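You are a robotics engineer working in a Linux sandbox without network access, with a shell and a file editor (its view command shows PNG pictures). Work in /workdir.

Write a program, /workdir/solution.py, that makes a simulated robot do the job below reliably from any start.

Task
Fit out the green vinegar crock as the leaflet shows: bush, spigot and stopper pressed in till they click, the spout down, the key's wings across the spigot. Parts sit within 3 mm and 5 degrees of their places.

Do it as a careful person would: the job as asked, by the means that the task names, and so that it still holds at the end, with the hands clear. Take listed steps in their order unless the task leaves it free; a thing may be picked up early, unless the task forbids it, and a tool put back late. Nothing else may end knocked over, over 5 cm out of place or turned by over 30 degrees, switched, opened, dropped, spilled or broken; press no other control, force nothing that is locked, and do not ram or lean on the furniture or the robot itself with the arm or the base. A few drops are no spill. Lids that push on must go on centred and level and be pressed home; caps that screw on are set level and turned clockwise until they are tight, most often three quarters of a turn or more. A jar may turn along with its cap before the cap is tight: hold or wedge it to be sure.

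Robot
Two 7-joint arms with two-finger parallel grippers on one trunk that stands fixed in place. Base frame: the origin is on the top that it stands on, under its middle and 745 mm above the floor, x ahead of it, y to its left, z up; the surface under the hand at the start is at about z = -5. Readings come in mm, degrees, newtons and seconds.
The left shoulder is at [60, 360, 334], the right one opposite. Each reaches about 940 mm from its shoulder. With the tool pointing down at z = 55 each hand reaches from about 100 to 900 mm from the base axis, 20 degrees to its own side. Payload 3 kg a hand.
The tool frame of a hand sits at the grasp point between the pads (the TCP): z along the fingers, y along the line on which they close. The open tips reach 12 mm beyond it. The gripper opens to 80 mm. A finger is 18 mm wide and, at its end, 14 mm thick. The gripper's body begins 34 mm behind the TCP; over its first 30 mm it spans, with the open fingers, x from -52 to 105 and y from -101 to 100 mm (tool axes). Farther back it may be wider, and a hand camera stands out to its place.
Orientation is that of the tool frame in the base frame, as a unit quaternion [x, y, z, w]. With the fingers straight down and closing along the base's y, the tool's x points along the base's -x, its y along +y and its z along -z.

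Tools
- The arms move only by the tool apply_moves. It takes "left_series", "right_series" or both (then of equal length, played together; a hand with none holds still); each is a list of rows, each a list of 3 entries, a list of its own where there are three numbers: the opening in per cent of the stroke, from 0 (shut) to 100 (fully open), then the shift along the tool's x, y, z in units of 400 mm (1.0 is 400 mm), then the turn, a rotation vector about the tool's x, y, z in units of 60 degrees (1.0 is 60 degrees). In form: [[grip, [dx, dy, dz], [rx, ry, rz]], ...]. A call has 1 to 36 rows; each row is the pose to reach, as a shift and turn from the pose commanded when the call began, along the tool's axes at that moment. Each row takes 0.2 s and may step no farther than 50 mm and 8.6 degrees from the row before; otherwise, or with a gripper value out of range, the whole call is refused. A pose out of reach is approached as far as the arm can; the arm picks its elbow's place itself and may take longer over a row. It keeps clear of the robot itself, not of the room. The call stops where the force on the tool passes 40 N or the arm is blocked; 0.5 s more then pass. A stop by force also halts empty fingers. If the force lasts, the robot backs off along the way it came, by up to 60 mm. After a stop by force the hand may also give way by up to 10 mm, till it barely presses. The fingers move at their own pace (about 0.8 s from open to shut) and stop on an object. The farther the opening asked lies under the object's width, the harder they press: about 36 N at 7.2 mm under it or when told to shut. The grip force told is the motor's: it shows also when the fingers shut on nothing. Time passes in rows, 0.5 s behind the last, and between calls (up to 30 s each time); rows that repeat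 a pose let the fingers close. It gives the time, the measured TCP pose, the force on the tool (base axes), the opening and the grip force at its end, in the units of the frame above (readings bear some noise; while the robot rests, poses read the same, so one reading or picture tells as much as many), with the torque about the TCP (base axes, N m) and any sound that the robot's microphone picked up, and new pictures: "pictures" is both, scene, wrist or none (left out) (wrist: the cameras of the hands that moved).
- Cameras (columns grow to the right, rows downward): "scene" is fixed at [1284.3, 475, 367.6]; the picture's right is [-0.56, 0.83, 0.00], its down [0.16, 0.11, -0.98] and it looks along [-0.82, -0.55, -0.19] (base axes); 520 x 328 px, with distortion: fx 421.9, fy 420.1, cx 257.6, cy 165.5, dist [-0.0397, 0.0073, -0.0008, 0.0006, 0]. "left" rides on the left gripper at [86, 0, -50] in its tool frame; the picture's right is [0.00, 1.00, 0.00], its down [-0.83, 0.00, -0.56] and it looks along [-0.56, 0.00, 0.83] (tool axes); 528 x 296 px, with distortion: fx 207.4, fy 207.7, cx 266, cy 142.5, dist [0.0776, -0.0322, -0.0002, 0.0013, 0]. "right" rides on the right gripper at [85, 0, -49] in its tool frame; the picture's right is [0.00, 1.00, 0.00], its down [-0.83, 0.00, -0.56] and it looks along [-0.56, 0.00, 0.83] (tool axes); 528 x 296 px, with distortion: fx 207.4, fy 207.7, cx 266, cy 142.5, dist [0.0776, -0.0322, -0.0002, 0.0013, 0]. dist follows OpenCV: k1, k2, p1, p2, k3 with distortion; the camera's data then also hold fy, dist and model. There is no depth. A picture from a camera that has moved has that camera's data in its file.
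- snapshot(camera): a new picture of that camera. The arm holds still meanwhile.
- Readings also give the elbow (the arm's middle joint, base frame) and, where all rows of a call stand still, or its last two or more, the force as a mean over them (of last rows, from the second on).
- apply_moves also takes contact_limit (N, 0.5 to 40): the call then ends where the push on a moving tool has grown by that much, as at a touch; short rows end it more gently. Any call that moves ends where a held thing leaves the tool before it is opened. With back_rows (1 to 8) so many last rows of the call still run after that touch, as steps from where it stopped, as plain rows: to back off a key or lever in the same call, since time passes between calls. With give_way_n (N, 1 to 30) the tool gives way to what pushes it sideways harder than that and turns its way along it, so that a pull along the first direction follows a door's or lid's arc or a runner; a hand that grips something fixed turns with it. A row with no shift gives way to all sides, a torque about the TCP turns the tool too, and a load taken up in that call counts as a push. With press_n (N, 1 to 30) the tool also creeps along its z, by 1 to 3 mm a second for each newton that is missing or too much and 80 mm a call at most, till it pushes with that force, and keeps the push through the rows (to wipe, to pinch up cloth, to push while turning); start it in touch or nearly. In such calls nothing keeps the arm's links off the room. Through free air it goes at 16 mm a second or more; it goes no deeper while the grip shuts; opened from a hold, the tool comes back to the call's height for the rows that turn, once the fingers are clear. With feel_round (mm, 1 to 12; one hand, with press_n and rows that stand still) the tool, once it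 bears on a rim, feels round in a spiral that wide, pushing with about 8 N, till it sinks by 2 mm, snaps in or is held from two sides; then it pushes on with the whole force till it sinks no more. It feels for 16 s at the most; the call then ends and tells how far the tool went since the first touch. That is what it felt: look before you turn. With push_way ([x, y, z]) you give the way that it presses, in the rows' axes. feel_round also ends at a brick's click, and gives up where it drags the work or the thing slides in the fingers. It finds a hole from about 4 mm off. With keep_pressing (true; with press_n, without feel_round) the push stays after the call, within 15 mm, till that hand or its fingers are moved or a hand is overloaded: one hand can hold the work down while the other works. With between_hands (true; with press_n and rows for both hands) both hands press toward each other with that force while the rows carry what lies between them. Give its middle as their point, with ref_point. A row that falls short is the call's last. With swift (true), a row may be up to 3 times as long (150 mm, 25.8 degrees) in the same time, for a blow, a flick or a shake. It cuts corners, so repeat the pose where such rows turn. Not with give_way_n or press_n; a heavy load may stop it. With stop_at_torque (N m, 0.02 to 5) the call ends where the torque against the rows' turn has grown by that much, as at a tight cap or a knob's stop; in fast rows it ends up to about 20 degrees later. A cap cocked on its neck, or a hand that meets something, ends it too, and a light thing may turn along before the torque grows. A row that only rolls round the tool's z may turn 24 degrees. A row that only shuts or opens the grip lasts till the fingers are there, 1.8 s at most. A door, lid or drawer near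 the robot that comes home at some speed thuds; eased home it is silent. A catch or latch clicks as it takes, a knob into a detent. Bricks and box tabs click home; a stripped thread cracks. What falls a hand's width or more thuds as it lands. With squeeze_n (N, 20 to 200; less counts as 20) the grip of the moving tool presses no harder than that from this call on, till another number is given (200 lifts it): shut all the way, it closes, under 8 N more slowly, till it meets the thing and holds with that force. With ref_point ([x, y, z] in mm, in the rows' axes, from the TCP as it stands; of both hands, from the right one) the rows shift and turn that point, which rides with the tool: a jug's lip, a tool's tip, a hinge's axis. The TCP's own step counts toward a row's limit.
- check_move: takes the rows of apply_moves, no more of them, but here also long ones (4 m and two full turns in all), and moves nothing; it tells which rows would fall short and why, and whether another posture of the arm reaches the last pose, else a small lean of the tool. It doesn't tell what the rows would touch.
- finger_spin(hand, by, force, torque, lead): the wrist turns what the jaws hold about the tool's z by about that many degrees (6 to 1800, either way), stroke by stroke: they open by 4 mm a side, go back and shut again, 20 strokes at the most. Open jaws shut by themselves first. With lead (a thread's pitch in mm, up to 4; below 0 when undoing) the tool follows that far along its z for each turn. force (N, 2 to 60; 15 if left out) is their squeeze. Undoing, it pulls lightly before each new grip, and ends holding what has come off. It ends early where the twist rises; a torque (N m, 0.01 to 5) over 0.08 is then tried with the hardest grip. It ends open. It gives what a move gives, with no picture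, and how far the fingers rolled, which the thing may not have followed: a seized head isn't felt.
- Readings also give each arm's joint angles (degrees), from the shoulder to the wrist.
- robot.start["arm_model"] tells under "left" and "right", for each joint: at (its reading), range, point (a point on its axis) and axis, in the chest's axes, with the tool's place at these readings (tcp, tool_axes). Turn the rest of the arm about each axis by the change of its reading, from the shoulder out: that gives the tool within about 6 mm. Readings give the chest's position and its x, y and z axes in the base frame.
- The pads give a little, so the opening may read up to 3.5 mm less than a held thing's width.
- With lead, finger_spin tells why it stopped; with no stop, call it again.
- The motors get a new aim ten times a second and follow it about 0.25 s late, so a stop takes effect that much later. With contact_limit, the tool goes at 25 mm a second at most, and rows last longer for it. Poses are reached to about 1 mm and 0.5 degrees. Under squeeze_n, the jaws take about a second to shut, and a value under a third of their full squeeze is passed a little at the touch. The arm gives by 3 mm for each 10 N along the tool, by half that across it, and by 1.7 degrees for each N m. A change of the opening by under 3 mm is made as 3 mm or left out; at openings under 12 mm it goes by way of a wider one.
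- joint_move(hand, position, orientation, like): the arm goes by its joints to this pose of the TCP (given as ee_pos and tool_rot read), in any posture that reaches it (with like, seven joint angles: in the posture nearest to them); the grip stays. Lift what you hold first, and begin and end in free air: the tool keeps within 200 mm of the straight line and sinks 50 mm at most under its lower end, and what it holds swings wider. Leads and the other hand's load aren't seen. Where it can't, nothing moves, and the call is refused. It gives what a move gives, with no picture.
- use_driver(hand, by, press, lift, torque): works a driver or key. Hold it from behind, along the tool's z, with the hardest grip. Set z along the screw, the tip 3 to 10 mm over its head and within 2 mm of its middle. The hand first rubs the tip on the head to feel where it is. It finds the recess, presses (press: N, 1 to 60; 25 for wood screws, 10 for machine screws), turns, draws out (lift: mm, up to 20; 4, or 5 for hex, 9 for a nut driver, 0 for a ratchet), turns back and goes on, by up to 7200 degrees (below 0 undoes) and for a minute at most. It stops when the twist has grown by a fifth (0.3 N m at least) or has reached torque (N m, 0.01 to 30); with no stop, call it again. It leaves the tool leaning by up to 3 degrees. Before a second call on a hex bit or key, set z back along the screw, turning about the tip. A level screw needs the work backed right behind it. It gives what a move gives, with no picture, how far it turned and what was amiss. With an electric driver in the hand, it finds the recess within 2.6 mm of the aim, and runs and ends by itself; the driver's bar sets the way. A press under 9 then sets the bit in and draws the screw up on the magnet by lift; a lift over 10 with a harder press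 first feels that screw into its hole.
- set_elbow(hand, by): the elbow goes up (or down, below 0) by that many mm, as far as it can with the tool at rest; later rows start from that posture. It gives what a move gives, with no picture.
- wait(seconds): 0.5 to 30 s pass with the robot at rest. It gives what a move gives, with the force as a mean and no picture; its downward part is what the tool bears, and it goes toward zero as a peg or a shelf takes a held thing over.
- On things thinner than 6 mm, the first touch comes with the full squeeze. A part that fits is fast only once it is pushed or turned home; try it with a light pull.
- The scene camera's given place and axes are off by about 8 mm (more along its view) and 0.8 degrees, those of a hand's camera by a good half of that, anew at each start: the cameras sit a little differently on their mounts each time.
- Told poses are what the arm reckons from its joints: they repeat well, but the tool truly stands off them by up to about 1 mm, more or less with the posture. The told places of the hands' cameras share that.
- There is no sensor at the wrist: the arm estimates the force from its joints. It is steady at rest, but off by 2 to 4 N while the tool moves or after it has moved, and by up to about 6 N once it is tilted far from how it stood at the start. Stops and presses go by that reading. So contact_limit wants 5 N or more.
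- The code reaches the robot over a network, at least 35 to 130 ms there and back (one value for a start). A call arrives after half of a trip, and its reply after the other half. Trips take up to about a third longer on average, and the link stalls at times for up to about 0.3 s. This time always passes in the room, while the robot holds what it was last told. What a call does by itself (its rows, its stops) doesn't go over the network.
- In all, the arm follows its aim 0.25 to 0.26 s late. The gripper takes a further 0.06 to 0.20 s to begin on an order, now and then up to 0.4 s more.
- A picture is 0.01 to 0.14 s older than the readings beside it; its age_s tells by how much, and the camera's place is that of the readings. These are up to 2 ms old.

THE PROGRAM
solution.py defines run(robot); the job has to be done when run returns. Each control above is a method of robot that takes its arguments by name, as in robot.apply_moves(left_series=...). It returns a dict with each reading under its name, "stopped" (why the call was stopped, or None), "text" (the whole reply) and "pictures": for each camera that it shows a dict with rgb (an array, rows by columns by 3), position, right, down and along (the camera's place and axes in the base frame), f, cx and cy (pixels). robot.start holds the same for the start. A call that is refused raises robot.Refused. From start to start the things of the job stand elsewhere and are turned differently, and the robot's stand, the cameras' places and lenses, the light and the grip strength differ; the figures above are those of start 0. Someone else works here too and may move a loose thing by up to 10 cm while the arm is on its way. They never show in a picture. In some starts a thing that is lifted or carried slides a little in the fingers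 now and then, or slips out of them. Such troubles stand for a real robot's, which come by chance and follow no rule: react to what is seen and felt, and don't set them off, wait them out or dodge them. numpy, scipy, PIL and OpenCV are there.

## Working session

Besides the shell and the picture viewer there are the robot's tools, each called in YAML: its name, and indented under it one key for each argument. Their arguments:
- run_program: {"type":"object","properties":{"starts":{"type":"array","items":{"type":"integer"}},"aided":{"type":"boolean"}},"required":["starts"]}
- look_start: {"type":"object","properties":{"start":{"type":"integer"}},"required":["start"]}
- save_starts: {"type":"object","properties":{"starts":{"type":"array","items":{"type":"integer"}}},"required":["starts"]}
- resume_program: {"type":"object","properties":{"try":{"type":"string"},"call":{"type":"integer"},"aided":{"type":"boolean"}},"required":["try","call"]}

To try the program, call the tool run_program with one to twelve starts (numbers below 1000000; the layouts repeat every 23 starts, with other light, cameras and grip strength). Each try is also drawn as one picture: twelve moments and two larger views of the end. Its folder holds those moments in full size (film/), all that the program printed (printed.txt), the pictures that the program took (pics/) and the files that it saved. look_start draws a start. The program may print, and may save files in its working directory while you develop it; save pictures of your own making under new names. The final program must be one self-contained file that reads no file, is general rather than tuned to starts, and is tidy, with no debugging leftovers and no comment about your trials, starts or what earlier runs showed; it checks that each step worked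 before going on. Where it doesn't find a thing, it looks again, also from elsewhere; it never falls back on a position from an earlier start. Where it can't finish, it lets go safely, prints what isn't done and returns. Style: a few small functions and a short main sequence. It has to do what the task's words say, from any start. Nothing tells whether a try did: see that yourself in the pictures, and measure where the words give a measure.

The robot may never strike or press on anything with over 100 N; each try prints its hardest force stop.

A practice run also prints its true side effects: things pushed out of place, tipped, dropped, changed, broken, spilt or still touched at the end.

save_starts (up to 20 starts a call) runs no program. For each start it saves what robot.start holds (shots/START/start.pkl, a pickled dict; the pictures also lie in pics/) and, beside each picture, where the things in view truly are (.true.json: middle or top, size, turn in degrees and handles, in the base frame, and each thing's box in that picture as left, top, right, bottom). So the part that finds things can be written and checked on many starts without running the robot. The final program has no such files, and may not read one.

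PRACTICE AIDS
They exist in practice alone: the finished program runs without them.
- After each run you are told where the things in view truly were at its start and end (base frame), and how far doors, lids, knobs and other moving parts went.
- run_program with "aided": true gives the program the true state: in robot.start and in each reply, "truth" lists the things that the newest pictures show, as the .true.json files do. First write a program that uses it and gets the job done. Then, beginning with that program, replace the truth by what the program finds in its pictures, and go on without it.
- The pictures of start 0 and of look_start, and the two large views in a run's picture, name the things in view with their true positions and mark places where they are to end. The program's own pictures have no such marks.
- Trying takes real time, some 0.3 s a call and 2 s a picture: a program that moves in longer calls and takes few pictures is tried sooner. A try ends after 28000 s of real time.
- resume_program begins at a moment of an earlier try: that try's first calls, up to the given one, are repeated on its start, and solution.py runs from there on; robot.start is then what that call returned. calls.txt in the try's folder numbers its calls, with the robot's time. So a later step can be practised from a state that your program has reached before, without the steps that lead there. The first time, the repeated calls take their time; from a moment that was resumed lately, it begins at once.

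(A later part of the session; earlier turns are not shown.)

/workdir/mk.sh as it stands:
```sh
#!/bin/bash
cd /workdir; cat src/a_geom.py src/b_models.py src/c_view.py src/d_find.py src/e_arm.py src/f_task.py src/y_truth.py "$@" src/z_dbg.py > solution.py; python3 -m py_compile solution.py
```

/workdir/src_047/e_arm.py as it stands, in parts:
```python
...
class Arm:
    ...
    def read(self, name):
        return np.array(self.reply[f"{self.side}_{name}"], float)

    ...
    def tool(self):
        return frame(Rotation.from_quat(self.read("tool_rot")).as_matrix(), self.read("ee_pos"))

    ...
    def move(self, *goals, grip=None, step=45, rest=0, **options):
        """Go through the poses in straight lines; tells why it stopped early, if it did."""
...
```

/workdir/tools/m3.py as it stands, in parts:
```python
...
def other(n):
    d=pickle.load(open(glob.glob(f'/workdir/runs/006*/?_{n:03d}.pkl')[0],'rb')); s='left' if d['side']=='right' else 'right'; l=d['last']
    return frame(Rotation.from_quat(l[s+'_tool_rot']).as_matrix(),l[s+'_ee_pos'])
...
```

```bash
cd /workdir && for s in 54 64; do echo "=== $s"; ./lg 047_start$s '^#|heard|LIMIT' 170 | grep -vE "^# (travel|mount)" | head -50; done
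```

```text
=== 54
# ===== bush
# board 1.24
# crock 1.47
# close crock err [-0.9 0.3 0.4] yaw -0.1 tilt 90 0.65
# find lid 1.57
# survey lid err [-0. -1.7 0.4] tilt 0
# find grate 1.58
# survey grate err [ 0.7 -0.9 0.4] tilt 0
# find cup 1.77
# survey cup err [ 0. -0.1 0.4] tilt 0
# find spigot 1.58
# survey spigot err [ 0.5 -1.5 -0. ] yaw -0.5 tilt 90
# find stopper 1.27
# survey stopper err [-0.8 -0.5 -0.1] tilt 0
# find bush 1.63
# survey bush err [ 0.3 0.6 -0.6] yaw 1.5 tilt 90
# find key 1.39
# survey key err [ 0.1 -1. 0.4] yaw 0.3 tilt 0
# cost 333.61
# cost 333.61
# plan bush right 60.0 plan_grasp 32 True
# track bush 0.82 0.82
# hover bush err [ 0.3 -0.3 -1.2] yaw -0.2 tilt 90
# track bush 0.78 0.79
# near bush err [ 0.3 -0.4 -1.1] yaw -0.2 tilt 90
# slid 3.5 [ 0.06 0.25 -0.17] [ 0.15 -1.3 0.26] 0.63 0.63
# rim crock err [-2.4 0.5 0.3] yaw -0.1 tilt 90 0.62 [-1.51 0.27 -0.05]
# slid 1.8 [0.47 0.02 0.19] [0. 0.52 0.01] 0.77 0.77
# aim crock err [ 0.9 -1.7 0.5] yaw -0.3 tilt 90 0.65 [ 1.79 -1.99 0.09]
# before bush err [-0.1 -0.8 0.1] yaw 0.9 tilt 90
# short 0.01
# press 22 1.5 6 [-3.3 3.3 0. ]
# press 9 0.95 1 [-0.26 -0.28 0.5 ]
# press 2 -2.41 1 [0.49 0.52 0.8 ]
# short 0.0 0
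# press 33 1.51 17 [-3.02 -3.21 -1.6 ]
# press 2 -1.29 6 [0.81 0.86 0.2 ]
# seated [-0.64 0.45 0.48] [0.81 0.32 0.26] 0.39
# nominal bush err [17.8 28.1 63.5] yaw 40.7 tilt 180
# press 0 -2.2 3 [ 3. -0.4 0. ]
# cost 281.86
# plan bush right 40.0 plan_grasp 32 True
# track bush 0.18 0.43
# aim crock err [-1. -1.1 -0.3] yaw 0.7 tilt 90 0.51 [-3.83 1.62 -0.79]
# hover bush none
# find bush 1.64
# stereo 0.78 1.65
# search bush err [-0.2 -1. 0.4] yaw -80.8 tilt 180
# cost inf
# TROUBLE no hand can take the bush as it lies
=== 64
# ===== bush
# board 1.37
# crock 1.56
# close crock err [ 0.3 -0. 0.1] yaw -0.4 tilt 90 0.66
# find lid 1.61
# survey lid err [ 3.2 -1.5 0.1] tilt 0
# find grate 1.54
# survey grate err [-2.2 1.7 0.1] tilt 0
# find cup 1.77
# survey cup err [-1.2 0.4 0.1] tilt 0
# find spigot 1.59
# survey spigot err [ 1.4 -0.5 -0.3] yaw -0.6 tilt 90
# find stopper 1.43
# survey stopper err [-0.9 -2.5 -0.4] tilt 0
# find bush 1.69
# survey bush err [-1.1 1. 0.1] yaw -0.8 tilt 90
# find key 1.7
# survey key err [ 2.7 -0.7 0.1] yaw -0.3 tilt 0
# cost 336.11
# cost 336.11
# plan bush right 45.0 plan_grasp 32 True
# track bush 0.92 0.8
# hover bush err [-0.4 0.3 1. ] yaw -0.5 tilt 90
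# track bush 0.93 0.82
# near bush err [-0.4 0.4 1. ] yaw -0.6 tilt 90
# slid 3.5 [ 0.19 -0.1 -0.45] [-0.27 -0.72 0.27] 0.73 0.73
# rim crock err [-0.9 -0. 0.3] yaw -0.4 tilt 90 0.59 [-1.22 0.01 0.19]
# slid 1.8 [-0.88 -0.29 0.82] [-0.23 0.72 0.23] 0.73 0.73
# aim crock err [-1. 0.6 0.3] yaw 0.2 tilt 90 0.66 [-1.36 0.53 0.16]
# before bush err [-0.2 -0.1 1.1] yaw 1.1 tilt 90
# short 1.79
# press 22 2.2 6 [-2.9 5.8 0. ]
# press 9 2.46 2 [0.2 0.94 0.3 ]
# press 2 -1.92 2 [0.06 0.3 0.3 ]
# short 1.69 0
# press 33 2.48 16 [ 0.03 0.16 -4.1 ]
# press 2 -1.6 6 [-0.33 -1.56 1.9 ]
# seated [-1.13 -0.25 1.89] [-0.25 -0.48 -0.09] 0.16
# nominal bush err [-15.1 5.5 63.3] yaw 36.2 tilt 180
# press 0 -2.0 3 [-0.5 -3.3 0. ]
# cost 289.23
# plan bush right 35.0 plan_grasp 32 True
# track bush -0.04 0.29
# aim crock err [-1.2 -0.2 0.2] yaw 1.2 tilt 90 0.52 [-2.16 -0.77 -0.12]
# hover bush none
# find bush 1.65
# stereo 0.81 1.68
# search bush err [ 1.4 0.1 -0.2] yaw -8.8 tilt 180
# cost inf
# TROUBLE no hand can take the bush as it lies
```

View /workdir/runs/047_start54/film.png

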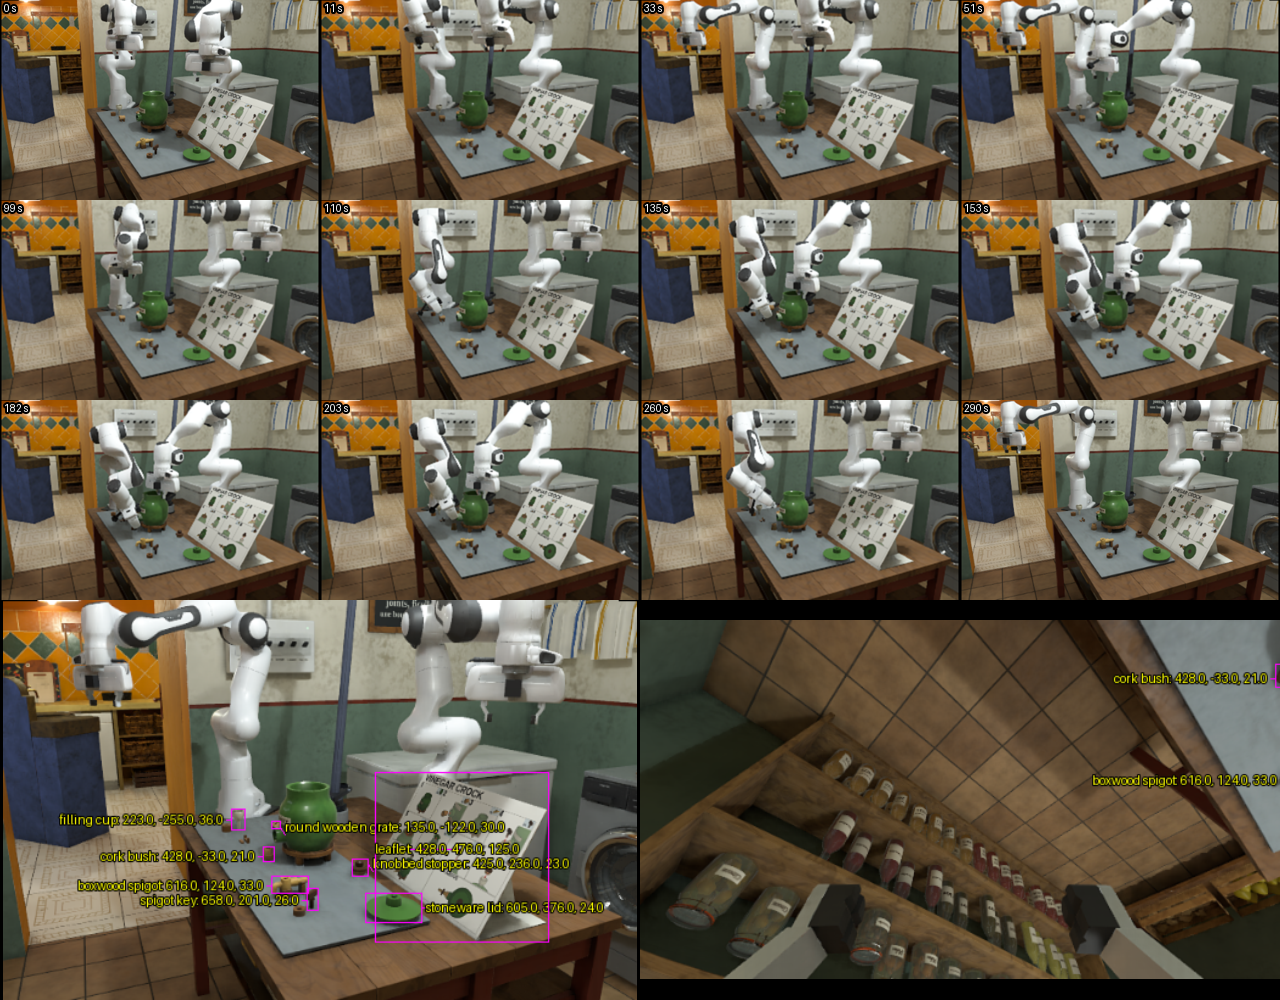

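```bash
cd /workdir && for s in 54 64; do echo "=== $s"; awk '/before bush/{f=1} f{print} /nominal bush/{if(f)exit}' runs/047_start$s/log.txt | sed -E 's/apply_moves //; s/ q=\[[^]]*\]//; s/; the commanded pose.*//; s/the force on the tool changed by as much as was asked/TOUCH/' | grep -v " left " | cut -c1-190; done
```

```text
=== 54
# CHECK before bush err [-0.1 -0.8  0.1] yaw 0.9 tilt 90
66 right {'contact_limit': 7} t=145.1 p=[460.0, -16.3, 86.5] F=[4.9, -3.2, 1.0] w=31.1/33.9 
# short 0.01
# press 22 1.5 6 [-3.3  3.3  0. ]
73 right {} t=153.4 p=[460.0, -16.1, 86.5] F=[5.7, -5.1, 0.7] w=31.1/34.0 
# press 9 0.95 1 [-0.26 -0.28  0.5 ]
74 right {} t=154.6 p=[459.9, -16.4, 86.5] F=[3.8, -1.8, 1.0] w=31.1/34.2 
# press 2 -2.41 1 [0.49 0.52 0.8 ]
# short 0.0 0
75 right {} t=156.2 p=[458.2, -15.0, 86.6] F=[2.0, 0.0, 1.8] w=45.1/0.0 
76 right {'contact_limit': 11} t=158.4 p=[474.6, -31.0, 86.1] F=[-0.1, 1.7, 1.6] w=45.1/0.0 
77 right {} t=160.2 p=[474.5, -30.9, 86.2] F=[-0.3, 1.6, 1.6] w=12.1/0.1 
78 right {'contact_limit': 7} t=162.9 p=[460.1, -15.3, 86.8] F=[0.8, 1.2, 1.6] w=12.1/0.0 
79 right {} t=164.1 p=[458.9, -14.9, 86.6] F=[1.0, 1.4, 1.1] w=12.1/0.1 
80 right {} t=165.3 p=[458.5, -13.9, 86.9] F=[0.9, 1.6, 1.2] w=12.1/0.2 
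81 right {} t=166.5 p=[457.3, -13.6, 86.9] F=[0.7, 1.8, 1.7] w=12.1/0.2 
82 right {} t=167.7 p=[455.9, -12.8, 86.4] F=[1.1, 1.2, 1.3] w=12.1/0.1 
83 right {} t=168.9 p=[456.0, -12.7, 86.4] F=[1.9, -2.9, 1.5] w=12.4/0.9 
84 right {} t=170.1 p=[456.0, -12.7, 86.4] F=[4.5, -4.1, 1.1] w=12.2/0.1 
85 right {} t=171.3 p=[456.0, -12.6, 86.4] F=[5.0, -6.1, 0.9] w=12.4/0.8 
86 right {} t=172.4 p=[455.9, -12.7, 86.4] F=[7.7, -7.2, 0.4] w=12.2/0.5 
87 right {} t=173.6 p=[456.0, -12.5, 86.4] F=[9.1, -11.1, 0.7] w=12.4/0.9 
88 right {} t=174.8 p=[455.5, -12.6, 86.4] F=[10.4, -12.6, 0.6] w=12.6/1.0 
89 right {} t=176.0 p=[455.3, -12.5, 86.5] F=[11.5, -14.6, 0.5] w=12.6/1.0 
90 right {} t=177.2 p=[455.2, -12.5, 86.5] F=[12.7, -16.5, 0.9] w=12.8/1.2 
91 right {} t=178.4 p=[454.8, -12.7, 86.4] F=[14.7, -19.9, 0.5] w=12.6/2.0 
92 right {} t=179.6 p=[454.5, -12.7, 86.4] F=[15.6, -22.1, 0.9] w=12.6/2.2 
93 right {} t=180.8 p=[453.7, -12.7, 86.2] F=[16.8, -20.8, 0.5] w=12.6/1.2 
94 right {} t=182.0 p=[453.2, -12.8, 86.2] F=[18.0, -23.0, 0.6] w=12.6/1.4 
95 right {} t=183.2 p=[452.8, -12.7, 86.5] F=[19.6, -23.2, 0.0] w=12.2/0.8 
# press 33 1.51 17 [-3.02 -3.21 -1.6 ]
96 right {} t=184.3 p=[452.7, -12.7, 86.4] F=[16.5, -16.4, 2.6] w=12.2/0.3 
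97 right {} t=185.5 p=[452.9, -12.5, 86.2] F=[10.7, -12.5, 3.4] w=11.7/0.0 
98 right {} t=186.7 p=[453.0, -12.5, 86.2] F=[7.3, -9.5, 4.4] w=11.6/0.0 
99 right {} t=187.9 p=[453.0, -12.5, 86.2] F=[3.7, -4.6, 4.5] w=11.7/0.0 
100 right {} t=189.1 p=[453.0, -12.7, 86.3] F=[3.5, -2.1, 2.1] w=12.1/0.1 
101 right {} t=190.3 p=[453.1, -12.6, 86.1] F=[2.9, 0.2, 1.8] w=12.2/0.9 
# press 2 -1.29 6 [0.81 0.86 0.2 ]
102 right {} t=191.7 p=[453.1, -12.6, 86.1] F=[3.0, 0.3, 1.7] w=12.2/0.9 
103 right {'contact_limit': 11} t=194.9 p=[460.4, -19.9, 110.7] F=[0.6, 0.2, -0.1] w=12.1/0.1 
104 right {} t=196.1 p=[462.6, -21.1, 136.6] F=[0.4, 0.7, -1.1] w=12.1/0.0 
105 right {} t=197.6 p=[462.6, -21.2, 136.3] F=[0.6, 0.6, -1.0] w=80.1/0.1 
106 right {} t=198.8 p=[444.1, -39.7, 150.9] F=[1.5, 0.1, -0.8] w=80.1/0.1 
107 snapshot right {'camera': 'right'} 
108 right {} t=200.3 p=[481.0, -2.8, 120.9] F=[2.3, -0.9, 0.6] w=80.1/0.1 
109 snapshot right {'camera': 'right'} 
110 right {} t=201.4 p=[462.2, -20.6, 136.6] F=[3.0, 0.8, -0.6] w=80.1/0.1 
# seated [-0.64  0.45  0.48] [0.81 0.32 0.26] 0.39
# CHECK nominal bush err [17.8 28.1 63.5] yaw 40.7 tilt 180
=== 64
# CHECK before bush err [-0.2 -0.1  1.1] yaw 1.1 tilt 90
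65 right {'contact_limit': 7} t=137.3 p=[511.8, -177.3, 90.0] F=[2.8, 1.7, -0.4] w=31.2/37.8 stopped in row 11 (right hand): TOUCH
# short 1.79
# press 22 2.2 6 [-2.9  5.8  0. ]
72 right {} t=145.7 p=[511.8, -177.2, 90.2] F=[5.0, 1.1, -0.6] w=31.2/38.4 
73 right {} t=146.8 p=[511.7, -177.4, 90.1] F=[8.0, 1.2, -0.2] w=31.2/38.2 
# press 9 2.46 2 [0.2  0.94 0.3 ]
74 right {} t=148.0 p=[511.7, -177.2, 90.4] F=[6.6, 0.2, -1.0] w=31.2/38.1 
75 right {} t=149.2 p=[511.7, -177.3, 90.0] F=[5.3, 1.1, -0.2] w=31.2/38.0 
# press 2 -1.92 2 [0.06 0.3  0.3 ]
# short 1.69 0
76 right {} t=150.8 p=[511.1, -176.4, 90.1] F=[1.6, 1.2, -0.5] w=45.0/0.0 
77 right {'contact_limit': 11} t=152.8 p=[531.4, -182.0, 89.5] F=[1.3, 2.1, -0.7] w=45.0/0.1 
78 right {} t=154.6 p=[531.2, -182.0, 89.6] F=[1.4, 2.1, -0.6] w=12.0/0.2 
79 right {'contact_limit': 7} t=157.4 p=[511.6, -176.9, 90.1] F=[2.4, 1.9, -0.3] w=12.0/0.1 
80 right {} t=158.6 p=[510.4, -176.5, 90.3] F=[2.1, 1.9, -0.4] w=12.0/0.1 
81 right {} t=159.7 p=[508.9, -176.2, 89.6] F=[1.9, 1.9, -0.2] w=12.0/0.0 
82 right {} t=160.9 p=[507.4, -175.9, 89.7] F=[2.1, 2.3, -0.3] w=12.0/0.0 
83 right {} t=162.1 p=[506.7, -175.7, 89.7] F=[4.4, 2.5, -1.4] w=12.3/0.7 
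84 right {} t=163.3 p=[506.8, -175.7, 89.6] F=[6.9, 2.6, -1.9] w=12.3/0.4 
85 right {} t=164.5 p=[506.7, -175.7, 89.7] F=[10.3, 2.9, -3.0] w=12.0/0.0 
86 right {} t=165.7 p=[506.7, -175.8, 89.7] F=[13.7, 3.2, -4.5] w=12.0/0.1 
87 right {} t=166.8 p=[506.5, -175.9, 89.8] F=[18.4, 1.8, -5.8] w=12.3/0.2 
88 right {} t=168.0 p=[506.5, -176.0, 89.8] F=[20.9, 1.5, -3.7] w=12.3/0.2 
89 right {} t=169.2 p=[506.4, -176.1, 89.9] F=[21.9, -0.3, -4.4] w=12.3/0.1 
90 right {} t=170.4 p=[505.9, -176.9, 90.1] F=[23.6, -1.9, -5.0] w=12.3/0.6 
91 right {} t=171.6 p=[505.3, -177.5, 90.2] F=[26.3, -4.0, -6.3] w=12.3/0.6 
92 right {} t=172.8 p=[504.9, -177.8, 90.1] F=[27.3, -3.2, -3.9] w=12.0/0.1 
93 right {} t=174.0 p=[504.4, -177.9, 90.2] F=[29.6, -5.2, -4.2] w=12.0/0.0 
94 right {} t=175.2 p=[504.0, -178.0, 90.2] F=[31.3, -3.9, -4.9] w=12.0/0.1 
95 right {} t=176.3 p=[503.9, -178.0, 90.2] F=[31.3, -4.0, -4.7] w=12.0/0.2 
# press 33 2.48 16 [ 0.03  0.16 -4.1 ]
96 right {} t=177.5 p=[503.9, -178.0, 90.2] F=[25.8, -3.5, -3.2] w=12.0/0.0 
97 right {} t=178.7 p=[503.9, -177.9, 90.1] F=[18.9, -3.9, -0.8] w=12.0/0.0 
98 right {} t=179.9 p=[504.0, -177.7, 90.1] F=[9.7, -5.9, 2.8] w=11.4/0.1 
99 right {} t=181.1 p=[504.4, -176.8, 89.8] F=[6.2, -2.5, 3.9] w=12.0/0.1 
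100 right {} t=182.3 p=[504.4, -176.9, 89.8] F=[7.3, -1.1, 0.8] w=12.0/0.0 
101 right {} t=183.5 p=[504.5, -176.5, 89.8] F=[4.6, -0.2, 1.3] w=12.0/0.1 
# press 2 -1.6 6 [-0.33 -1.56  1.9 ]
102 right {} t=184.9 p=[504.5, -176.5, 89.8] F=[4.6, -0.2, 1.5] w=12.0/0.1 
103 right {'contact_limit': 11} t=188.1 p=[515.6, -177.8, 113.9] F=[1.2, 2.1, 0.1] w=12.0/0.1 
104 right {} t=189.2 p=[515.2, -178.5, 139.5] F=[2.1, 1.0, -1.0] w=12.0/0.0 
105 right {} t=190.8 p=[515.3, -178.5, 139.7] F=[2.0, 1.1, -0.9] w=80.1/0.1 
106 right {} t=192.0 p=[521.4, -153.2, 154.5] F=[1.7, 1.5, -1.1] w=80.1/0.1 
107 snapshot right {'camera': 'right'} 
108 right {} t=193.5 p=[509.4, -203.7, 124.5] F=[2.1, 1.6, -0.8] w=80.1/0.0 
109 snapshot right {'camera': 'right'} 
110 right {} t=194.6 p=[515.0, -178.7, 140.2] F=[1.3, 1.6, -0.9] w=80.1/0.1 
# seated [-1.13 -0.25  1.89] [-0.25 -0.48 -0.09] 0.16
# CHECK nominal bush err [-15.1   5.5  63.3] yaw 36.2 tilt 180
```

```bash
cd /workdir && for d in runs/046_start* runs/047_start*; do echo -n "$d: "; awk '/before bush/{f=1} f{print} /nominal bush/{if(f)exit}' $d/log.txt | grep -E "^# (press (9|33)|short|CHECK nominal)|heard" | sed -E 's/.*F=(\[[^]]*\]) w=([0-9.]+).*heard: (\w+).*/\3 \1 w\2/; s/# //; s/CHECK nominal bush//; s/ +/ /g; s/(press [0-9]+ [-0-9.]+ [0-9]+) .*/\1/' | tr '\n' '|'; echo; done; grep -n "^74 \|^73 \|^75 " runs/047_start54/calls.txt | cut -c1-200; cat /tmp/drop2.py | head -30
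```

```text
runs/046_start30: short 15.96|press 9 0.55 0|short 5.09 0|press 33 31.95 7|short 1.9|press 9 2.37 2|short 1.96 0|snap [15.3, -10.0, -2.0] w11.3|press 33 13.07 10| err [ 0.3 -1.6 0.3] yaw -1.1 tilt 90|
runs/046_start42: short 0.43|press 9 0.08 1|short 0.43 0|snap [11.3, -12.6, -1.5] w11.9|press 33 14.21 9| err [ 2. -3.5 -0.7] yaw 0.3 tilt 90|
runs/046_start48: short 1.66|press 9 2.33 2|short 1.65 0|snap [10.0, -0.4, 0.4] w11.9|press 33 22.43 4| err [ 0.4 0.7 -0.3] yaw 0.5 tilt 90|
runs/046_start49: short 0.68|press 9 0.21 4|short 0.61 0|snap [18.0, -3.6, -0.2] w12.0|press 33 15.58 9| err [2. 0.5 0.3] yaw 1.1 tilt 90|
runs/046_start50: short 1.21|press 9 1.28 3|short 1.2 0|snap [11.2, -13.4, -0.5] w12.1|press 33 13.21 8| err [ 0.2 -0.7 0.1] yaw 0.7 tilt 90|
runs/046_start51: short 0.74|press 9 2.03 3|short 0.74 0|snap [10.8, -12.5, 2.2] w12.0|press 33 14.32 9| err [ 1.7 -1.2 -0. ] yaw 1.1 tilt 90|
runs/046_start52: short 0.26|press 9 1.26 2|short 0.18 0|snap [16.2, -12.6, 0.0] w12.0|press 33 12.75 10| err [ 2.7 -1.9 -0.5] yaw 0.7 tilt 90|
runs/046_start53: short 1.12|press 9 1.85 4|short 1.03 0|snap [14.5, -11.1, -0.5] w11.8|press 33 12.4 10| err [ 2.2 -1.9 -0.3] yaw -0.2 tilt 90|
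runs/047_start54: short 0.01|press 9 0.95 1|short 0.0 0|press 33 1.51 17| err [17.8 28.1 63.5] yaw 40.7 tilt 180|
runs/047_start55: short 2.07|press 9 0.9 3|short 2.15 0|snap [9.6, -4.5, -0.3] w12.2|press 33 21.99 10| err [-0. 0.5 0.3] yaw 0.1 tilt 90|
runs/047_start56: short 1.85|press 9 1.97 2|short 1.64 0|snap [12.0, 0.0, -0.1] w12.1|press 33 21.52 9| err [-0.4 -1.5 0. ] yaw -0.1 tilt 90|
runs/047_start57: short 2.03|press 9 2.14 3|short 1.96 0|snap [9.1, -10.7, 1.9] w12.2|press 33 22.4 5| err [-0.5 0.7 -0.8] yaw 0.1 tilt 90|
runs/047_start58: short 0.9|press 9 2.09 2|short 0.82 0|snap [12.4, -1.6, 0.0] w12.0|press 33 16.68 8| err [ 1.9 -1.3 -0.9] yaw 0.9 tilt 90|
runs/047_start59: short 1.41|press 9 2.46 3|short 1.16 0|snap [17.0, -0.6, 0.7] w12.0|press 33 16.06 8| err [ 1.6 0.4 -0.6] yaw 0.3 tilt 90|
runs/047_start60: short 1.57|press 9 0.82 3|short 1.57 0|snap [14.8, -1.4, 0.2] w12.1|press 33 18.61 6| err [-0.3 -0.9 -0.1] yaw 0.1 tilt 90|
runs/047_start61: short 1.45|press 9 0.74 2|short 1.57 0|snap [15.7, -6.3, -2.6] w12.0|press 33 14.42 9| err [ 1.9 -1.4 -0.8] yaw 0.8 tilt 90|
runs/047_start62: short 1.64|press 9 2.24 3|short 1.61 0|snap [14.2, -11.1, -0.8] w12.1|press 33 14.46 10| err [ 0.4 -0.6 0.8] yaw -0.1 tilt 90|
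runs/047_start63: short 2.49|press 9 2.42 2|short 2.17 0|snap [14.6, -3.3, 2.4] w12.2|press 33 17.55 5| err [-0.1 -2.2 -0. ] yaw -0.9 tilt 90|
runs/047_start64: short 1.79|press 9 2.46 2|short 1.69 0|press 33 2.48 16| err [-15.1 5.5 63.3] yaw 36.2 tilt 180|
runs/047_start65: short 0.63|press 9 1.13 1|short 0.64 0|snap [7.2, -12.6, 1.6] w12.1|press 33 18.87 6| err [ 1.5 -1.7 -0.4] yaw -0.6 tilt 90|
73:73 153.4 s apply_moves
74:74 154.6 s apply_moves
75:75 156.2 s apply_moves

_pick=pick; _dropped=set()
def pick(part, arms, plan):
    arm=_pick(part, arms, plan)
    if part.name in _dropped or part.started or part in (GRATE,LID): return arm
    _dropped.add(part.name); rng=np.random.default_rng(int(CROCK.at[0,3]*10)+len(_dropped))
    arm.load=None
    arm.move(pose(*rng.uniform(-25,25,2),rng.uniform(0,20))@arm.tool@pose(pitch=rng.uniform(-15,15),roll=rng.uniform(-12,12)),step=8,rest=1)
    arm.move(grip=80,rest=8)
    raise Trouble('practice drop')
```

```bash
cd /workdir && cat > /tmp/exp1.py <<'EOF'

def run(robot):
    arms = left, right = Arm(robot, "left"), Arm(robot, "right")
    left.other, right.other = right, left
    arm = min(arms, key=lambda a: a.tool[2,3]); arm.other.grip = 0; arm.grip = 0
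    def tr(label):
        r = robot.snapshot(camera=arm.side)
        for t in r['truth']:
            if 'bush' in t['name'] or 'stoneware crock' in t['name']: print(label, t['name'], t['centre'], t.get('yaw'), t.get('tilt'), arm.read('wrist_force'), arm.read('gripper_width'))
    tr('start')
    for g in (34, 37, 40, 45):
        arm.move(grip=g, rest=2); tr(f'open{g}')
    arm.move(rest=10); tr('wait')
    arm.move(rest=10); tr('wait')
EOF
./mk.sh /tmp/exp1.py
```

```text
(no output)
```

resume_program:
  try: "047_start54"
  call: 74
  aided: true

```text
start 54: the program ran to its end; ended at 165 s after 13 calls; force stops 0; side effects: crock is still touched; picture: runs/048_start54/film.png
truly, at the start (base frame, mm): spigot key middle [658.0, 201.0, 26.0], turned -10.0 degrees; round wooden grate middle [135.0, -122.0, 30.0], turned -179.0 degrees; stoneware lid middle [605.0, 376.0, 24.0], turned -49.0 degrees; filling cup middle [223.0, -256.0, 36.0], turned 56.0 degrees; cork bush middle [330.0, -170.0, 27.0], turned 47.0 degrees; boxwood spigot middle [616.0, 124.0, 33.0], turned 47.0 degrees; knobbed stopper middle [425.0, 235.0, 23.0], turned 19.0 degrees; leaflet middle [428.0, 476.0, 125.0], turned 46.0 degrees; stoneware crock middle [381.0, 57.0, 109.0], turned 47.0 degrees; crock parts board middle [425.0, 15.0, 15.0], turned 47.0 degrees
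truly, at the end (base frame, mm): spigot key middle [658.0, 201.0, 26.0], turned -10.0 degrees; round wooden grate middle [135.0, -122.0, 30.0], turned -179.0 degrees; stoneware lid middle [605.0, 376.0, 24.0], turned -49.0 degrees; cork bush middle [446.0, -22.0, 21.0], turned 42.0 degrees; boxwood spigot middle [617.0, 124.0, 33.0], turned 47.0 degrees; knobbed stopper middle [425.0, 235.0, 23.0], turned 19.0 degrees; crock parts board middle [425.0, 15.0, 15.0], turned 47.0 degrees; stoneware crock middle [381.0, 57.0, 109.0], turned 47.0 degrees; leaflet middle [428.0, 476.0, 125.0], turned 46.0 degrees
start cork bush [446.0, -4.0, 85.0] 46.0 90 [ 3.8 -1.8  1. ] 31.1
start stoneware crock [381.0, 57.0, 109.0] 47.0 90 [ 3.8 -1.8  1. ] 31.1
open34 cork bush [448.0, -8.0, 82.0] 48.0 103 [2.  0.8 1.5] 34.2
open34 stoneware crock [381.0, 57.0, 109.0] 47.0 90 [2.  0.8 1.5] 34.2
open37 cork bush [448.0, -8.0, 82.0] 48.0 103 [2.1 0.5 1.5] 37.2
open37 stoneware crock [381.0, 57.0, 109.0] 47.0 90 [2.1 0.5 1.5] 37.2
open40 cork bush [448.0, -8.0, 82.0] 48.0 103 [2.  0.6 1.6] 40.1
open40 stoneware crock [381.0, 57.0, 109.0] 47.0 90 [2.  0.6 1.6] 40.1
open45 cork bush [448.0, -8.0, 82.0] 49.0 103 [2.7 0.  1.8] 45.2
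open45 stoneware crock [381.0, 57.0, 109.0] 47.0 90 [2.7 0.  1.8] 45.2
wait cork bush [449.0, -8.0, 82.0] 49.0 104 [2.7 0.1 1.9] 45.2
wait stoneware crock [381.0, 57.0, 109.0] 47.0 90 [2.7 0.1 1.9] 45.2
wait cork bush [446.0, -22.0, 21.0] 42.0 180 [2.6 0.1 1.8] 45.2
wait stoneware crock [381.0, 57.0, 109.0] 47.0 90 [2.6 0.1 1.8] 45.2
```

```bash
cd /workdir && ./ps 045 bush | cut -c1-700; ./ps 043 bush | cut -c1-500
```

```text
-- bush
045_26 |r60 R [-0.1 -0.5 -0.5] y0.5 t91 s0.11 snap@13 s-1.59 =>y0.7 t90
045_38 |r60 R [ 1.2 0.5 -0.5] y-0.4 t89 s-1.08 snap@12 s-3.31 =>y-1.6 t90
045_41 |r45 R [ 0.7 -0.8 1. ] y-0.1 t90 s1.69 snap@12 s0.39 =>y-0.1 t90
045_42 |r60 R [ 0.7 -0.7 -0.5] y-0.8 t91 s1.84 s-5.84 =>y-2.6 t95 |r15 R s-6.11 |r40 T T T T T T T T
045_44 |r60 T |r55 R [ 1.1 -1.2 -0.3] y-0 t90 s2.79 snap@15 s1.17 =>y0.2 t90
045_45 |r60 R [0.8 1.7 0.4] y-1.6 t89 s2.33 snap@14 s0.98 =>y-0.8 t90
045_47 |r0 |r60 R [ 0.2 0.8 -0.6] y-0.1 t90 s1.64 snap@15 s0.42 =>y-0.5 t90
045_48 |r0 |r60 R [ 0.1 -2.1 2.9] y0.6 t84 s16.59 s-7.84 T |r60 T |r168 |r160 |r60 R [ 0.6 -0.6 0.5] y0.2 t89 s2.06 snap@14 s0.6 =>y-0.9 t90 |r40 R s0.86 =>y-0.9 t90
-- bush
043_26 |r45 R [ 0.7 -0.4 0.6] y0.9 t91 s1.77 snap@12 s0.05 =>y-0.3 t90
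043_35 |r45 R [-1. -0.9 0.5] y0 t90 s1.95 snap@12 s0.56 =>y0.3 t90
043_36 |r60 R [ 0.9 -0.4 0.1] y0.3 t90 s1.8 snap@13 s0.33 =>y0.2 t90
043_37 |r60 R [0.4 0.2 0.3] y0.4 t90 s2.11 snap@17 s0.69 =>y1.3 t90
043_38 |r60 R [ 1. -0.4 -0.4] y0.6 t91 s0.73 snap@10 s-0.65 =>y-0.5 t90
043_41 |r45 R [ 0.9 -0.6 -0. ] y-0.1 t90 s2.03 snap@11 s0.5 =>y-0.2 t90
043_42 |r55 R [ 0.8 -1.5 -1.2] y0.2 t90 s1.22 snap@22 s-5.28 pop@4 =>y-2.8 t95 |r40 R snap@19 s-5.8 =>y0.2 t90
043_43 |r55 R [ 0.7 -1.2 -0.5] y-0.5 t91 s-0.23 snap@12 s-1.46 =>y-0.7 t90
043_44 |r55 R [ 0.8 -1.3 -0.5] y-0.1 t91 s-0.43 snap@14 s-1.91 =>y0.1 t90
043_45 |r45.0
```

```bash
cd /workdir && awk '/before bush/{f=1} f{print} /nominal bush/{if(f)exit}' runs/045_start42/log.txt | sed -E 's/apply_moves //; s/ q=\[[^]]*\]//; s/; the commanded pose.*//; s/the force on the tool changed by as much as was asked/TOUCH/' | cut -c1-150 | head -50; grep "plan bush" runs/04[3567]_start*/log.txt | awk '{print $1,$4,$5}' | sed 's/runs\///; s/\/log.txt:#//' | tr '\n' ';'
```

```text
# CHECK before bush err [ 0.7 -0.7 -0.5] yaw -0.8 tilt 91
66 right {'contact_limit': 7} t=147.8 p=[483.6, -45.5, 87.1] F=[0.8, 0.4, -0.7] w=30.9/37.4 stopped in row 11 (right hand): TOUCH
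# short 1.84
67 left {} t=148.9 p=[423.3, 94.3, 207.8] F=[-0.7, -0.3, 1.8] w=10.9/37.7 
68 left {} t=150.1 p=[423.3, 94.3, 207.8] F=[-2.7, 1.0, 7.3] w=10.9/38.3 
69 left {} t=151.3 p=[423.3, 94.3, 207.8] F=[-3.6, 1.8, 9.8] w=10.9/38.1 
70 left {} t=152.5 p=[423.3, 94.3, 207.8] F=[-4.6, 2.2, 12.5] w=10.9/38.4 
71 left {} t=153.7 p=[423.3, 94.3, 207.8] F=[-2.4, 0.0, 16.5] w=10.9/38.0 
72 left {} t=154.9 p=[423.3, 94.3, 207.8] F=[-3.7, 0.8, 19.3] w=10.9/38.3 
# press 22 1.4 6 [-3.4  3.4  0. ]
73 right {} t=156.0 p=[483.5, -45.5, 87.4] F=[2.1, -1.3, -0.7] w=30.9/38.7 
74 right {} t=157.2 p=[483.6, -45.4, 87.0] F=[3.8, -3.3, -0.2] w=30.9/38.2 
75 right {} t=158.4 p=[483.6, -45.3, 87.2] F=[5.6, -5.5, -1.0] w=30.9/37.5 
76 right {} t=159.6 p=[483.6, -45.2, 87.6] F=[7.3, -7.5, -1.3] w=30.9/37.9 
77 right {} t=160.8 p=[483.7, -45.1, 87.5] F=[9.0, -9.7, -0.4] w=30.9/37.6 
78 right {} t=162.0 p=[483.6, -45.0, 87.4] F=[10.4, -12.0, -0.2] w=30.9/38.5 
79 right {} t=163.2 p=[482.9, -44.4, 87.4] F=[10.3, -11.4, -0.4] w=30.9/37.6 
80 right {} t=164.3 p=[482.0, -43.3, 87.3] F=[9.6, -11.6, -0.2] w=30.9/38.3 
81 right {} t=165.5 p=[480.8, -42.1, 87.8] F=[9.7, -11.2, -2.0] w=30.9/38.1 
82 right {} t=166.7 p=[480.1, -41.5, 87.8] F=[10.5, -11.0, -1.6] w=30.9/38.2 
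83 right {} t=167.9 p=[479.7, -40.9, 87.6] F=[10.7, -12.0, -1.5] w=30.9/37.8 
84 right {} t=169.1 p=[479.4, -40.7, 87.6] F=[12.9, -13.4, -1.7] w=30.9/37.9 
85 right {} t=170.3 p=[479.3, -40.7, 87.6] F=[12.9, -15.8, -1.4] w=30.9/37.7 
86 right {} t=171.5 p=[478.7, -40.5, 87.7] F=[14.2, -18.3, -1.5] w=30.9/37.7 
87 right {} t=172.7 p=[478.2, -40.4, 87.7] F=[16.3, -19.9, -1.6] w=30.9/38.2 
88 right {} t=173.8 p=[478.2, -40.4, 87.8] F=[16.5, -22.5, -1.5] w=30.9/37.6 
89 right {} t=175.0 p=[478.0, -39.8, 87.9] F=[17.6, -23.7, -1.7] w=30.9/38.1 
# press 33 2.39 17 [-2.66 -2.35 -0.9 ]
90 right {} t=176.2 p=[478.0, -39.8, 87.9] F=[13.0, -18.4, -1.1] w=30.9/38.2 
91 right {} t=177.4 p=[478.1, -39.8, 87.8] F=[9.3, -14.4, -0.5] w=30.9/38.4 
92 right {} t=178.6 p=[478.1, -39.8, 87.7] F=[7.9, -9.8, -0.7] w=30.9/38.0 
93 right {} t=179.8 p=[478.2, -39.8, 87.5] F=[4.5, -5.6, -0.5] w=30.9/38.6 
94 right {} t=181.0 p=[478.0, -40.2, 87.2] F=[2.5, -3.7, -0.2] w=30.9/38.3 
95 right {} t=182.2 p=[478.0, -40.2, 87.0] F=[0.8, -1.9, 0.1] w=30.9/38.5 
# press 2 -1.15 6 [-1.29 -1.14  0.9 ]
# short -5.84 0
96 left {} t=183.4 p=[423.0, 95.2, 207.4] F=[-2.3, 3.7, 11.5] w=10.9/38.2 
97 left {} t=184.6 p=[423.0, 95.2, 207.4] F=[1.5, -1.9, 3.3] w=10.9/37.9 
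98 left {} t=185.8 p=[423.0, 95.3, 207.4] F=[2.8, -2.5, 0.7] w=10.9/37.9 
# press 0 -2.0 3 [3.1 0.1 0. ]
99 right {} t=187.8 p=[478.1, -40.3, 87.1] F=[0.0, 1.3, -1.7] w=44.2/0.1 
100 right {'contact_limit': 11} t=191.2 p=[485.6, -47.7, 112.1] F=[-1.1, 2.2, -3.4] w=44.2/0.2 
101 right {} t=192.4 p=[485.2, -49.9, 136.5] F=[-0.1, 1.3, -2.6] w=44.2/0.1 
102 right {} t=193.8 p=[485.2, -49.8, 136.5] F=[0.0, 1.4, -2.6] w=79.9/0.0 
103 right {} t=195.0 p=[466.0, -67.4, 151.8] F=[0.4, 2.4, -2.1] w=79.9/0.1 
104 snapshot right {'camera': 'right'} 
105 right {} t=196.5 p=[504.2, -32.0, 121.3] F=[-1.2, 1.3, -0.4] w=79.9/0.0 
106 snapshot right {'camera': 'right'} 
107 right {} t=197.5 p=[486.0, -50.4, 137.1] F=[0.2, 2.6, -2.3] w=79.9/0.1 
# seated [ 1.2  -0.04  0.96] [-1.62  3.19  0.  ] 0.68
043_start26 right 45.0;043_start35 right 45.0;043_start36 right 60.0;043_start37 right 60.0;043_start38 right 60.0;043_start41 right 45.0;043_start42 right 55.0;043_start42 right 40.0;043_start43 right 55.0;043_start44 right 55.0;043_start45 right 45.0;045_start26 right 60.0;045_start38 right 60.0;045_start41 right 45.0;045_start42 right 60.0;045_start42 right 15.0;045_start42 right 40.0;045_start44 right 60.0;045_start44 right 55.0;045_start45 right 60.0;045_start47 right 60.0;045_start48 right 60.0;045_start48 right 60.0;045_start48 right 168.0;045_start48 right 160.0;045_start48 right 60.0;045_start48 right 40.0;046_start30 right 60.0;046_start30 right 40.0;046_start30 right 81.12;046_start30 right 70.0;046_start42 right 60.0;046_start48 right 60.0;046_start49 right 60.0;046_start50 right 60.0;046_start51 right 60.0;046_start52 right 60.0;046_start53 right 60.0;047_start54 right 60.0;047_start54 right 40.0;047_start55 right 60.0;047_start56 right 45.0;047_start57 right 40.0;047_start58 right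 60.0;047_start59 right 60.0;047_start60 right 45.0;047_start61 right 60.0;047_start62 right 45.0;047_start63 right 45.0;047_start64 right 45.0;047_start64 right 35.0;047_start65 right 60.0;
```

```bash
cd /workdir && awk '/===== spigot/{f=1} f{print} /TROUBLE/{if(f)exit}' runs/047_start56/log.txt | sed -E 's/apply_moves //; s/ q=\[[^]]*\]//; s/; the commanded pose.*//; s/the force on the tool changed by as much as was asked/TOUCH/' | grep -vE "check_move|snapshot|travel" | awk '/before spigot/{g=1} /nominal/{g=0} g||/^#/{print}' | cut -c1-150 | head -90
```

```text
# ===== spigot
# cost 347.47
# cost 347.47
# plan spigot right 60.0 plan_grasp 25 True
# track spigot 0.82 0.64
# CHECK hover spigot err [-1.1  0.6 -0.4] yaw -0.4 tilt 90
# track spigot 0.84 0.76
# CHECK near spigot err [-1.   0.4 -0.4] yaw -0.3 tilt 90
# slid 3.5 [-0.35 -0.24  0.38] [-0.13 -0.72 -0.24] 0.51 0.51
# CHECK rim crock err [-2.4  0.3  0.3] yaw -0.1 tilt 90 0.89 [-1.25  0.58  0.24]
# slid 1.8 [ 0.08 -0.08 -0.19] [-0.16 -3.74 -0.14] 0.46 0.58
# CHECK aim crock err [ 0.3  0.5 -0.2] yaw 0.4 tilt 90 0.68 [ 1.48  1.67 -0.21]
# CHECK before spigot err [-1.5  0.   1.5] yaw -0.6 tilt 86
143 right {'contact_limit': 7} t=276.7 p=[613.0, -204.0, 87.0] F=[0.8, 0.5, 1.8] w=25.0/31.2 stopped in row 6 (right hand): TOUCH
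# short 23.55
144 right {} t=277.9 p=[612.8, -204.1, 87.3] F=[4.1, 1.5, 0.8] w=25.0/31.3 
145 right {} t=279.1 p=[612.7, -204.1, 87.6] F=[6.8, 1.1, -0.4] w=25.0/30.8 
146 right {} t=280.4 p=[612.3, -204.3, 88.5] F=[9.6, 2.1, -0.8] w=25.0/30.2 
# press 10 0.26 3 [ 0.06  2.08 -3.4 ]
147 right {'press_n': 8, 'feel_round': 4, 'push_way': [-0.9, 0.01, 0.44]} t=291.3 p=[597.9, -201.1, 90.6] F=[-0.3, 0.5, 0.7] w=25.0/31.5 the right too
148 right {} t=292.6 p=[597.6, -201.3, 90.8] F=[3.0, 1.7, 0.3] w=25.0/31.0 
149 right {} t=293.8 p=[597.6, -201.3, 90.9] F=[6.0, 1.0, -0.5] w=25.0/30.9 
150 right {} t=295.0 p=[597.5, -201.4, 91.0] F=[8.1, 3.0, -1.1] w=25.0/30.9 
# press 10 1.78 3 [ 0.08  2.94 -3.7 ]
151 left {} t=296.2 p=[472.0, -154.5, 207.3] F=[-2.0, 2.0, 3.2] w=11.0/31.2 
152 left {} t=297.4 p=[472.0, -154.5, 207.3] F=[-1.0, 1.8, 7.6] w=11.0/31.5 
153 left {} t=298.6 p=[471.9, -154.6, 207.3] F=[-1.4, 2.4, 8.7] w=11.0/30.6 
154 left {} t=299.8 p=[471.9, -154.6, 207.2] F=[-1.3, 3.0, 11.5] w=11.0/31.0 
155 left {} t=301.0 p=[471.9, -154.6, 207.2] F=[-1.7, 4.0, 14.6] w=11.0/31.1 
156 left {} t=302.2 p=[471.9, -154.6, 207.2] F=[-1.6, 4.3, 17.3] w=11.0/30.4 
157 left {} t=303.4 p=[471.9, -154.6, 207.1] F=[-2.0, 5.1, 19.6] w=11.0/31.2 
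158 left {} t=304.7 p=[471.9, -154.7, 207.1] F=[-2.2, 5.6, 20.6] w=11.0/30.8 
# press 22 2.1 8 [-0.1  4.3  0. ]
159 right {} t=305.9 p=[597.3, -201.5, 91.1] F=[12.0, 1.0, -0.4] w=25.0/30.7 
160 right {} t=307.1 p=[597.2, -201.7, 91.4] F=[16.4, 1.6, -1.7] w=25.0/30.5 
161 right {} t=308.3 p=[597.1, -201.5, 91.7] F=[19.8, 2.4, -1.0] w=25.0/30.7 
162 right {} t=309.5 p=[597.0, -201.6, 91.8] F=[22.0, 1.5, -1.6] w=25.0/31.1 
163 right {} t=310.7 p=[595.7, -202.8, 91.9] F=[23.2, -0.3, -1.9] w=25.0/31.5 
164 right {} t=311.9 p=[595.6, -202.8, 91.9] F=[25.9, -1.2, -0.7] w=25.0/31.0 
165 right {} t=313.1 p=[594.6, -202.8, 92.1] F=[27.5, -0.9, -0.9] w=25.0/30.6 
166 right {} t=314.3 p=[594.1, -203.0, 92.2] F=[29.3, -0.7, -1.5] w=25.0/31.4 
167 right {} t=315.6 p=[593.5, -203.1, 92.5] F=[30.6, -0.2, -2.2] w=25.0/30.7 
# press 33 2.2 9 [ 0.01  0.38 -4.8 ]
168 right {} t=316.8 p=[593.5, -202.9, 92.1] F=[21.7, -2.4, 3.0] w=25.0/31.0 
169 right {} t=318.0 p=[593.3, -202.8, 91.6] F=[11.8, -3.5, 4.6] w=25.0/30.7 
170 right {} t=319.2 p=[593.3, -202.6, 91.2] F=[5.8, -3.6, 6.8] w=25.0/30.9 
171 right {} t=320.4 p=[593.4, -202.5, 91.1] F=[2.6, -4.1, 5.8] w=25.0/30.9 
# press 2 -0.92 4 [-0.12 -4.32  3.2 ]
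# short 3.85 1
172 right {} t=322.5 p=[593.4, -202.7, 91.3] F=[1.0, 0.1, 2.0] w=37.9/0.0 
173 right {'contact_limit': 11} t=325.9 p=[604.2, -201.1, 113.8] F=[0.1, 0.3, 0.2] w=37.9/0.0 
174 right {} t=327.3 p=[604.5, -202.8, 140.2] F=[1.2, 0.4, 1.3] w=37.9/0.0 
175 right {} t=328.7 p=[604.6, -202.8, 139.7] F=[1.7, 0.0, 2.1] w=80.0/0.1 
176 left {} t=329.9 p=[469.3, -155.7, 205.8] F=[-4.6, 3.6, 13.0] w=10.9/31.1 
177 left {} t=331.1 p=[469.3, -155.7, 205.8] F=[-4.1, 2.1, 7.2] w=10.9/31.3 
178 left {} t=332.3 p=[469.3, -155.7, 205.8] F=[-4.1, 1.1, 2.2] w=10.9/31.1 
# press 0 -1.5 3 [-2.  -0.2  0. ]
180 right {} t=340.3 p=[439.6, -575.5, 430.0] F=[1.4, 0.4, 1.0] w=80.0/0.0 
181 left {} t=342.5 p=[469.4, -155.8, 205.7] F=[-1.1, 0.9, -0.4] w=23.8/0.0 
182 left {'contact_limit': 11} t=345.1 p=[471.2, -155.1, 229.4] F=[-0.9, 0.0, -1.4] w=23.8/0.1 
183 left {} t=346.4 p=[470.0, -155.6, 255.4] F=[-2.2, 1.2, -1.4] w=23.8/0.3 
184 left {} t=348.0 p=[469.9, -155.9, 255.4] F=[-2.4, 1.0, -1.4] w=79.4/0.1 
# cost 303.29
# plan spigot right 65.0 plan_grasp 25 True
186 left {} t=361.1 p=[438.3, 575.9, 430.2] F=[0.2, 1.2, 1.3] w=79.4/0.1 
187 left {} t=362.2 p=[440.4, 576.4, 430.1] F=[0.2, 1.8, 0.7] w=79.4/0.0 
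189 right {} t=370.1 p=[599.2, -238.1, 192.3] F=[0.6, -0.2, 1.5] w=80.0/0.0 
190 right {} t=371.6 p=[592.0, -203.0, 165.3] F=[0.7, -0.5, 1.5] w=80.0/0.0 
191 right {} t=372.6 p=[593.4, -202.6, 166.4] F=[0.5, -0.1, 1.5] w=80.0/0.1 
192 right {} t=373.8 p=[593.9, -232.5, 167.5] F=[0.5, 0.3, 1.6] w=80.0/0.0 
194 right {} t=375.4 p=[593.0, -171.9, 165.1] F=[0.0, -1.3, 2.2] w=80.0/0.1 
196 right {} t=376.5 p=[593.5, -203.0, 166.5] F=[-0.3, 0.2, 1.9] w=80.0/0.0 
# track spigot 0.42 0.25
# CHECK aim crock err [-0.   0.2 -0.5] yaw 0.4 tilt 90 0.69 [-4.36 -1.28 -0.31]
# CHECK hover spigot none
198 right {} t=382.0 p=[595.9, -203.0, 263.7] F=[-0.2, 1.0, 0.4] w=80.0/0.0 
199 right {} t=383.2 p=[596.0, -233.0, 263.4] F=[-0.3, 1.9, 0.8] w=80.0/0.1 
201 right {} t=385.0 p=[595.2, -172.8, 264.0] F=[0.9, 1.1, 1.2] w=80.0/0.1 
203 right {} t=386.1 p=[596.6, -202.8, 263.8] F=[0.1, 1.2, 0.9] w=80.0/0.1 
# find spigot 1.17
# stereo 0.35 0.41
# find spigot 1.15
# stereo 0.35 0.55
205 right {} t=415.3 p=[661.7, -81.0, 177.4] F=[-0.5, 0.9, 0.9] w=80.0/0.0 
206 right {} t=416.5 p=[661.8, -111.3, 177.4] F=[-0.4, 2.0, 1.0] w=80.0/0.0 
208 right {} t=418.1 p=[661.2, -50.4, 177.9] F=[-0.3, -0.2, 0.2] w=80.0/0.0 
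210 right {} t=419.2 p=[662.1, -81.1, 177.2] F=[0.8, 1.8, 1.3] w=80.0/0.0 
# find spigot 0.93
# stereo 0.28 0.39
# find spigot 0.96
```

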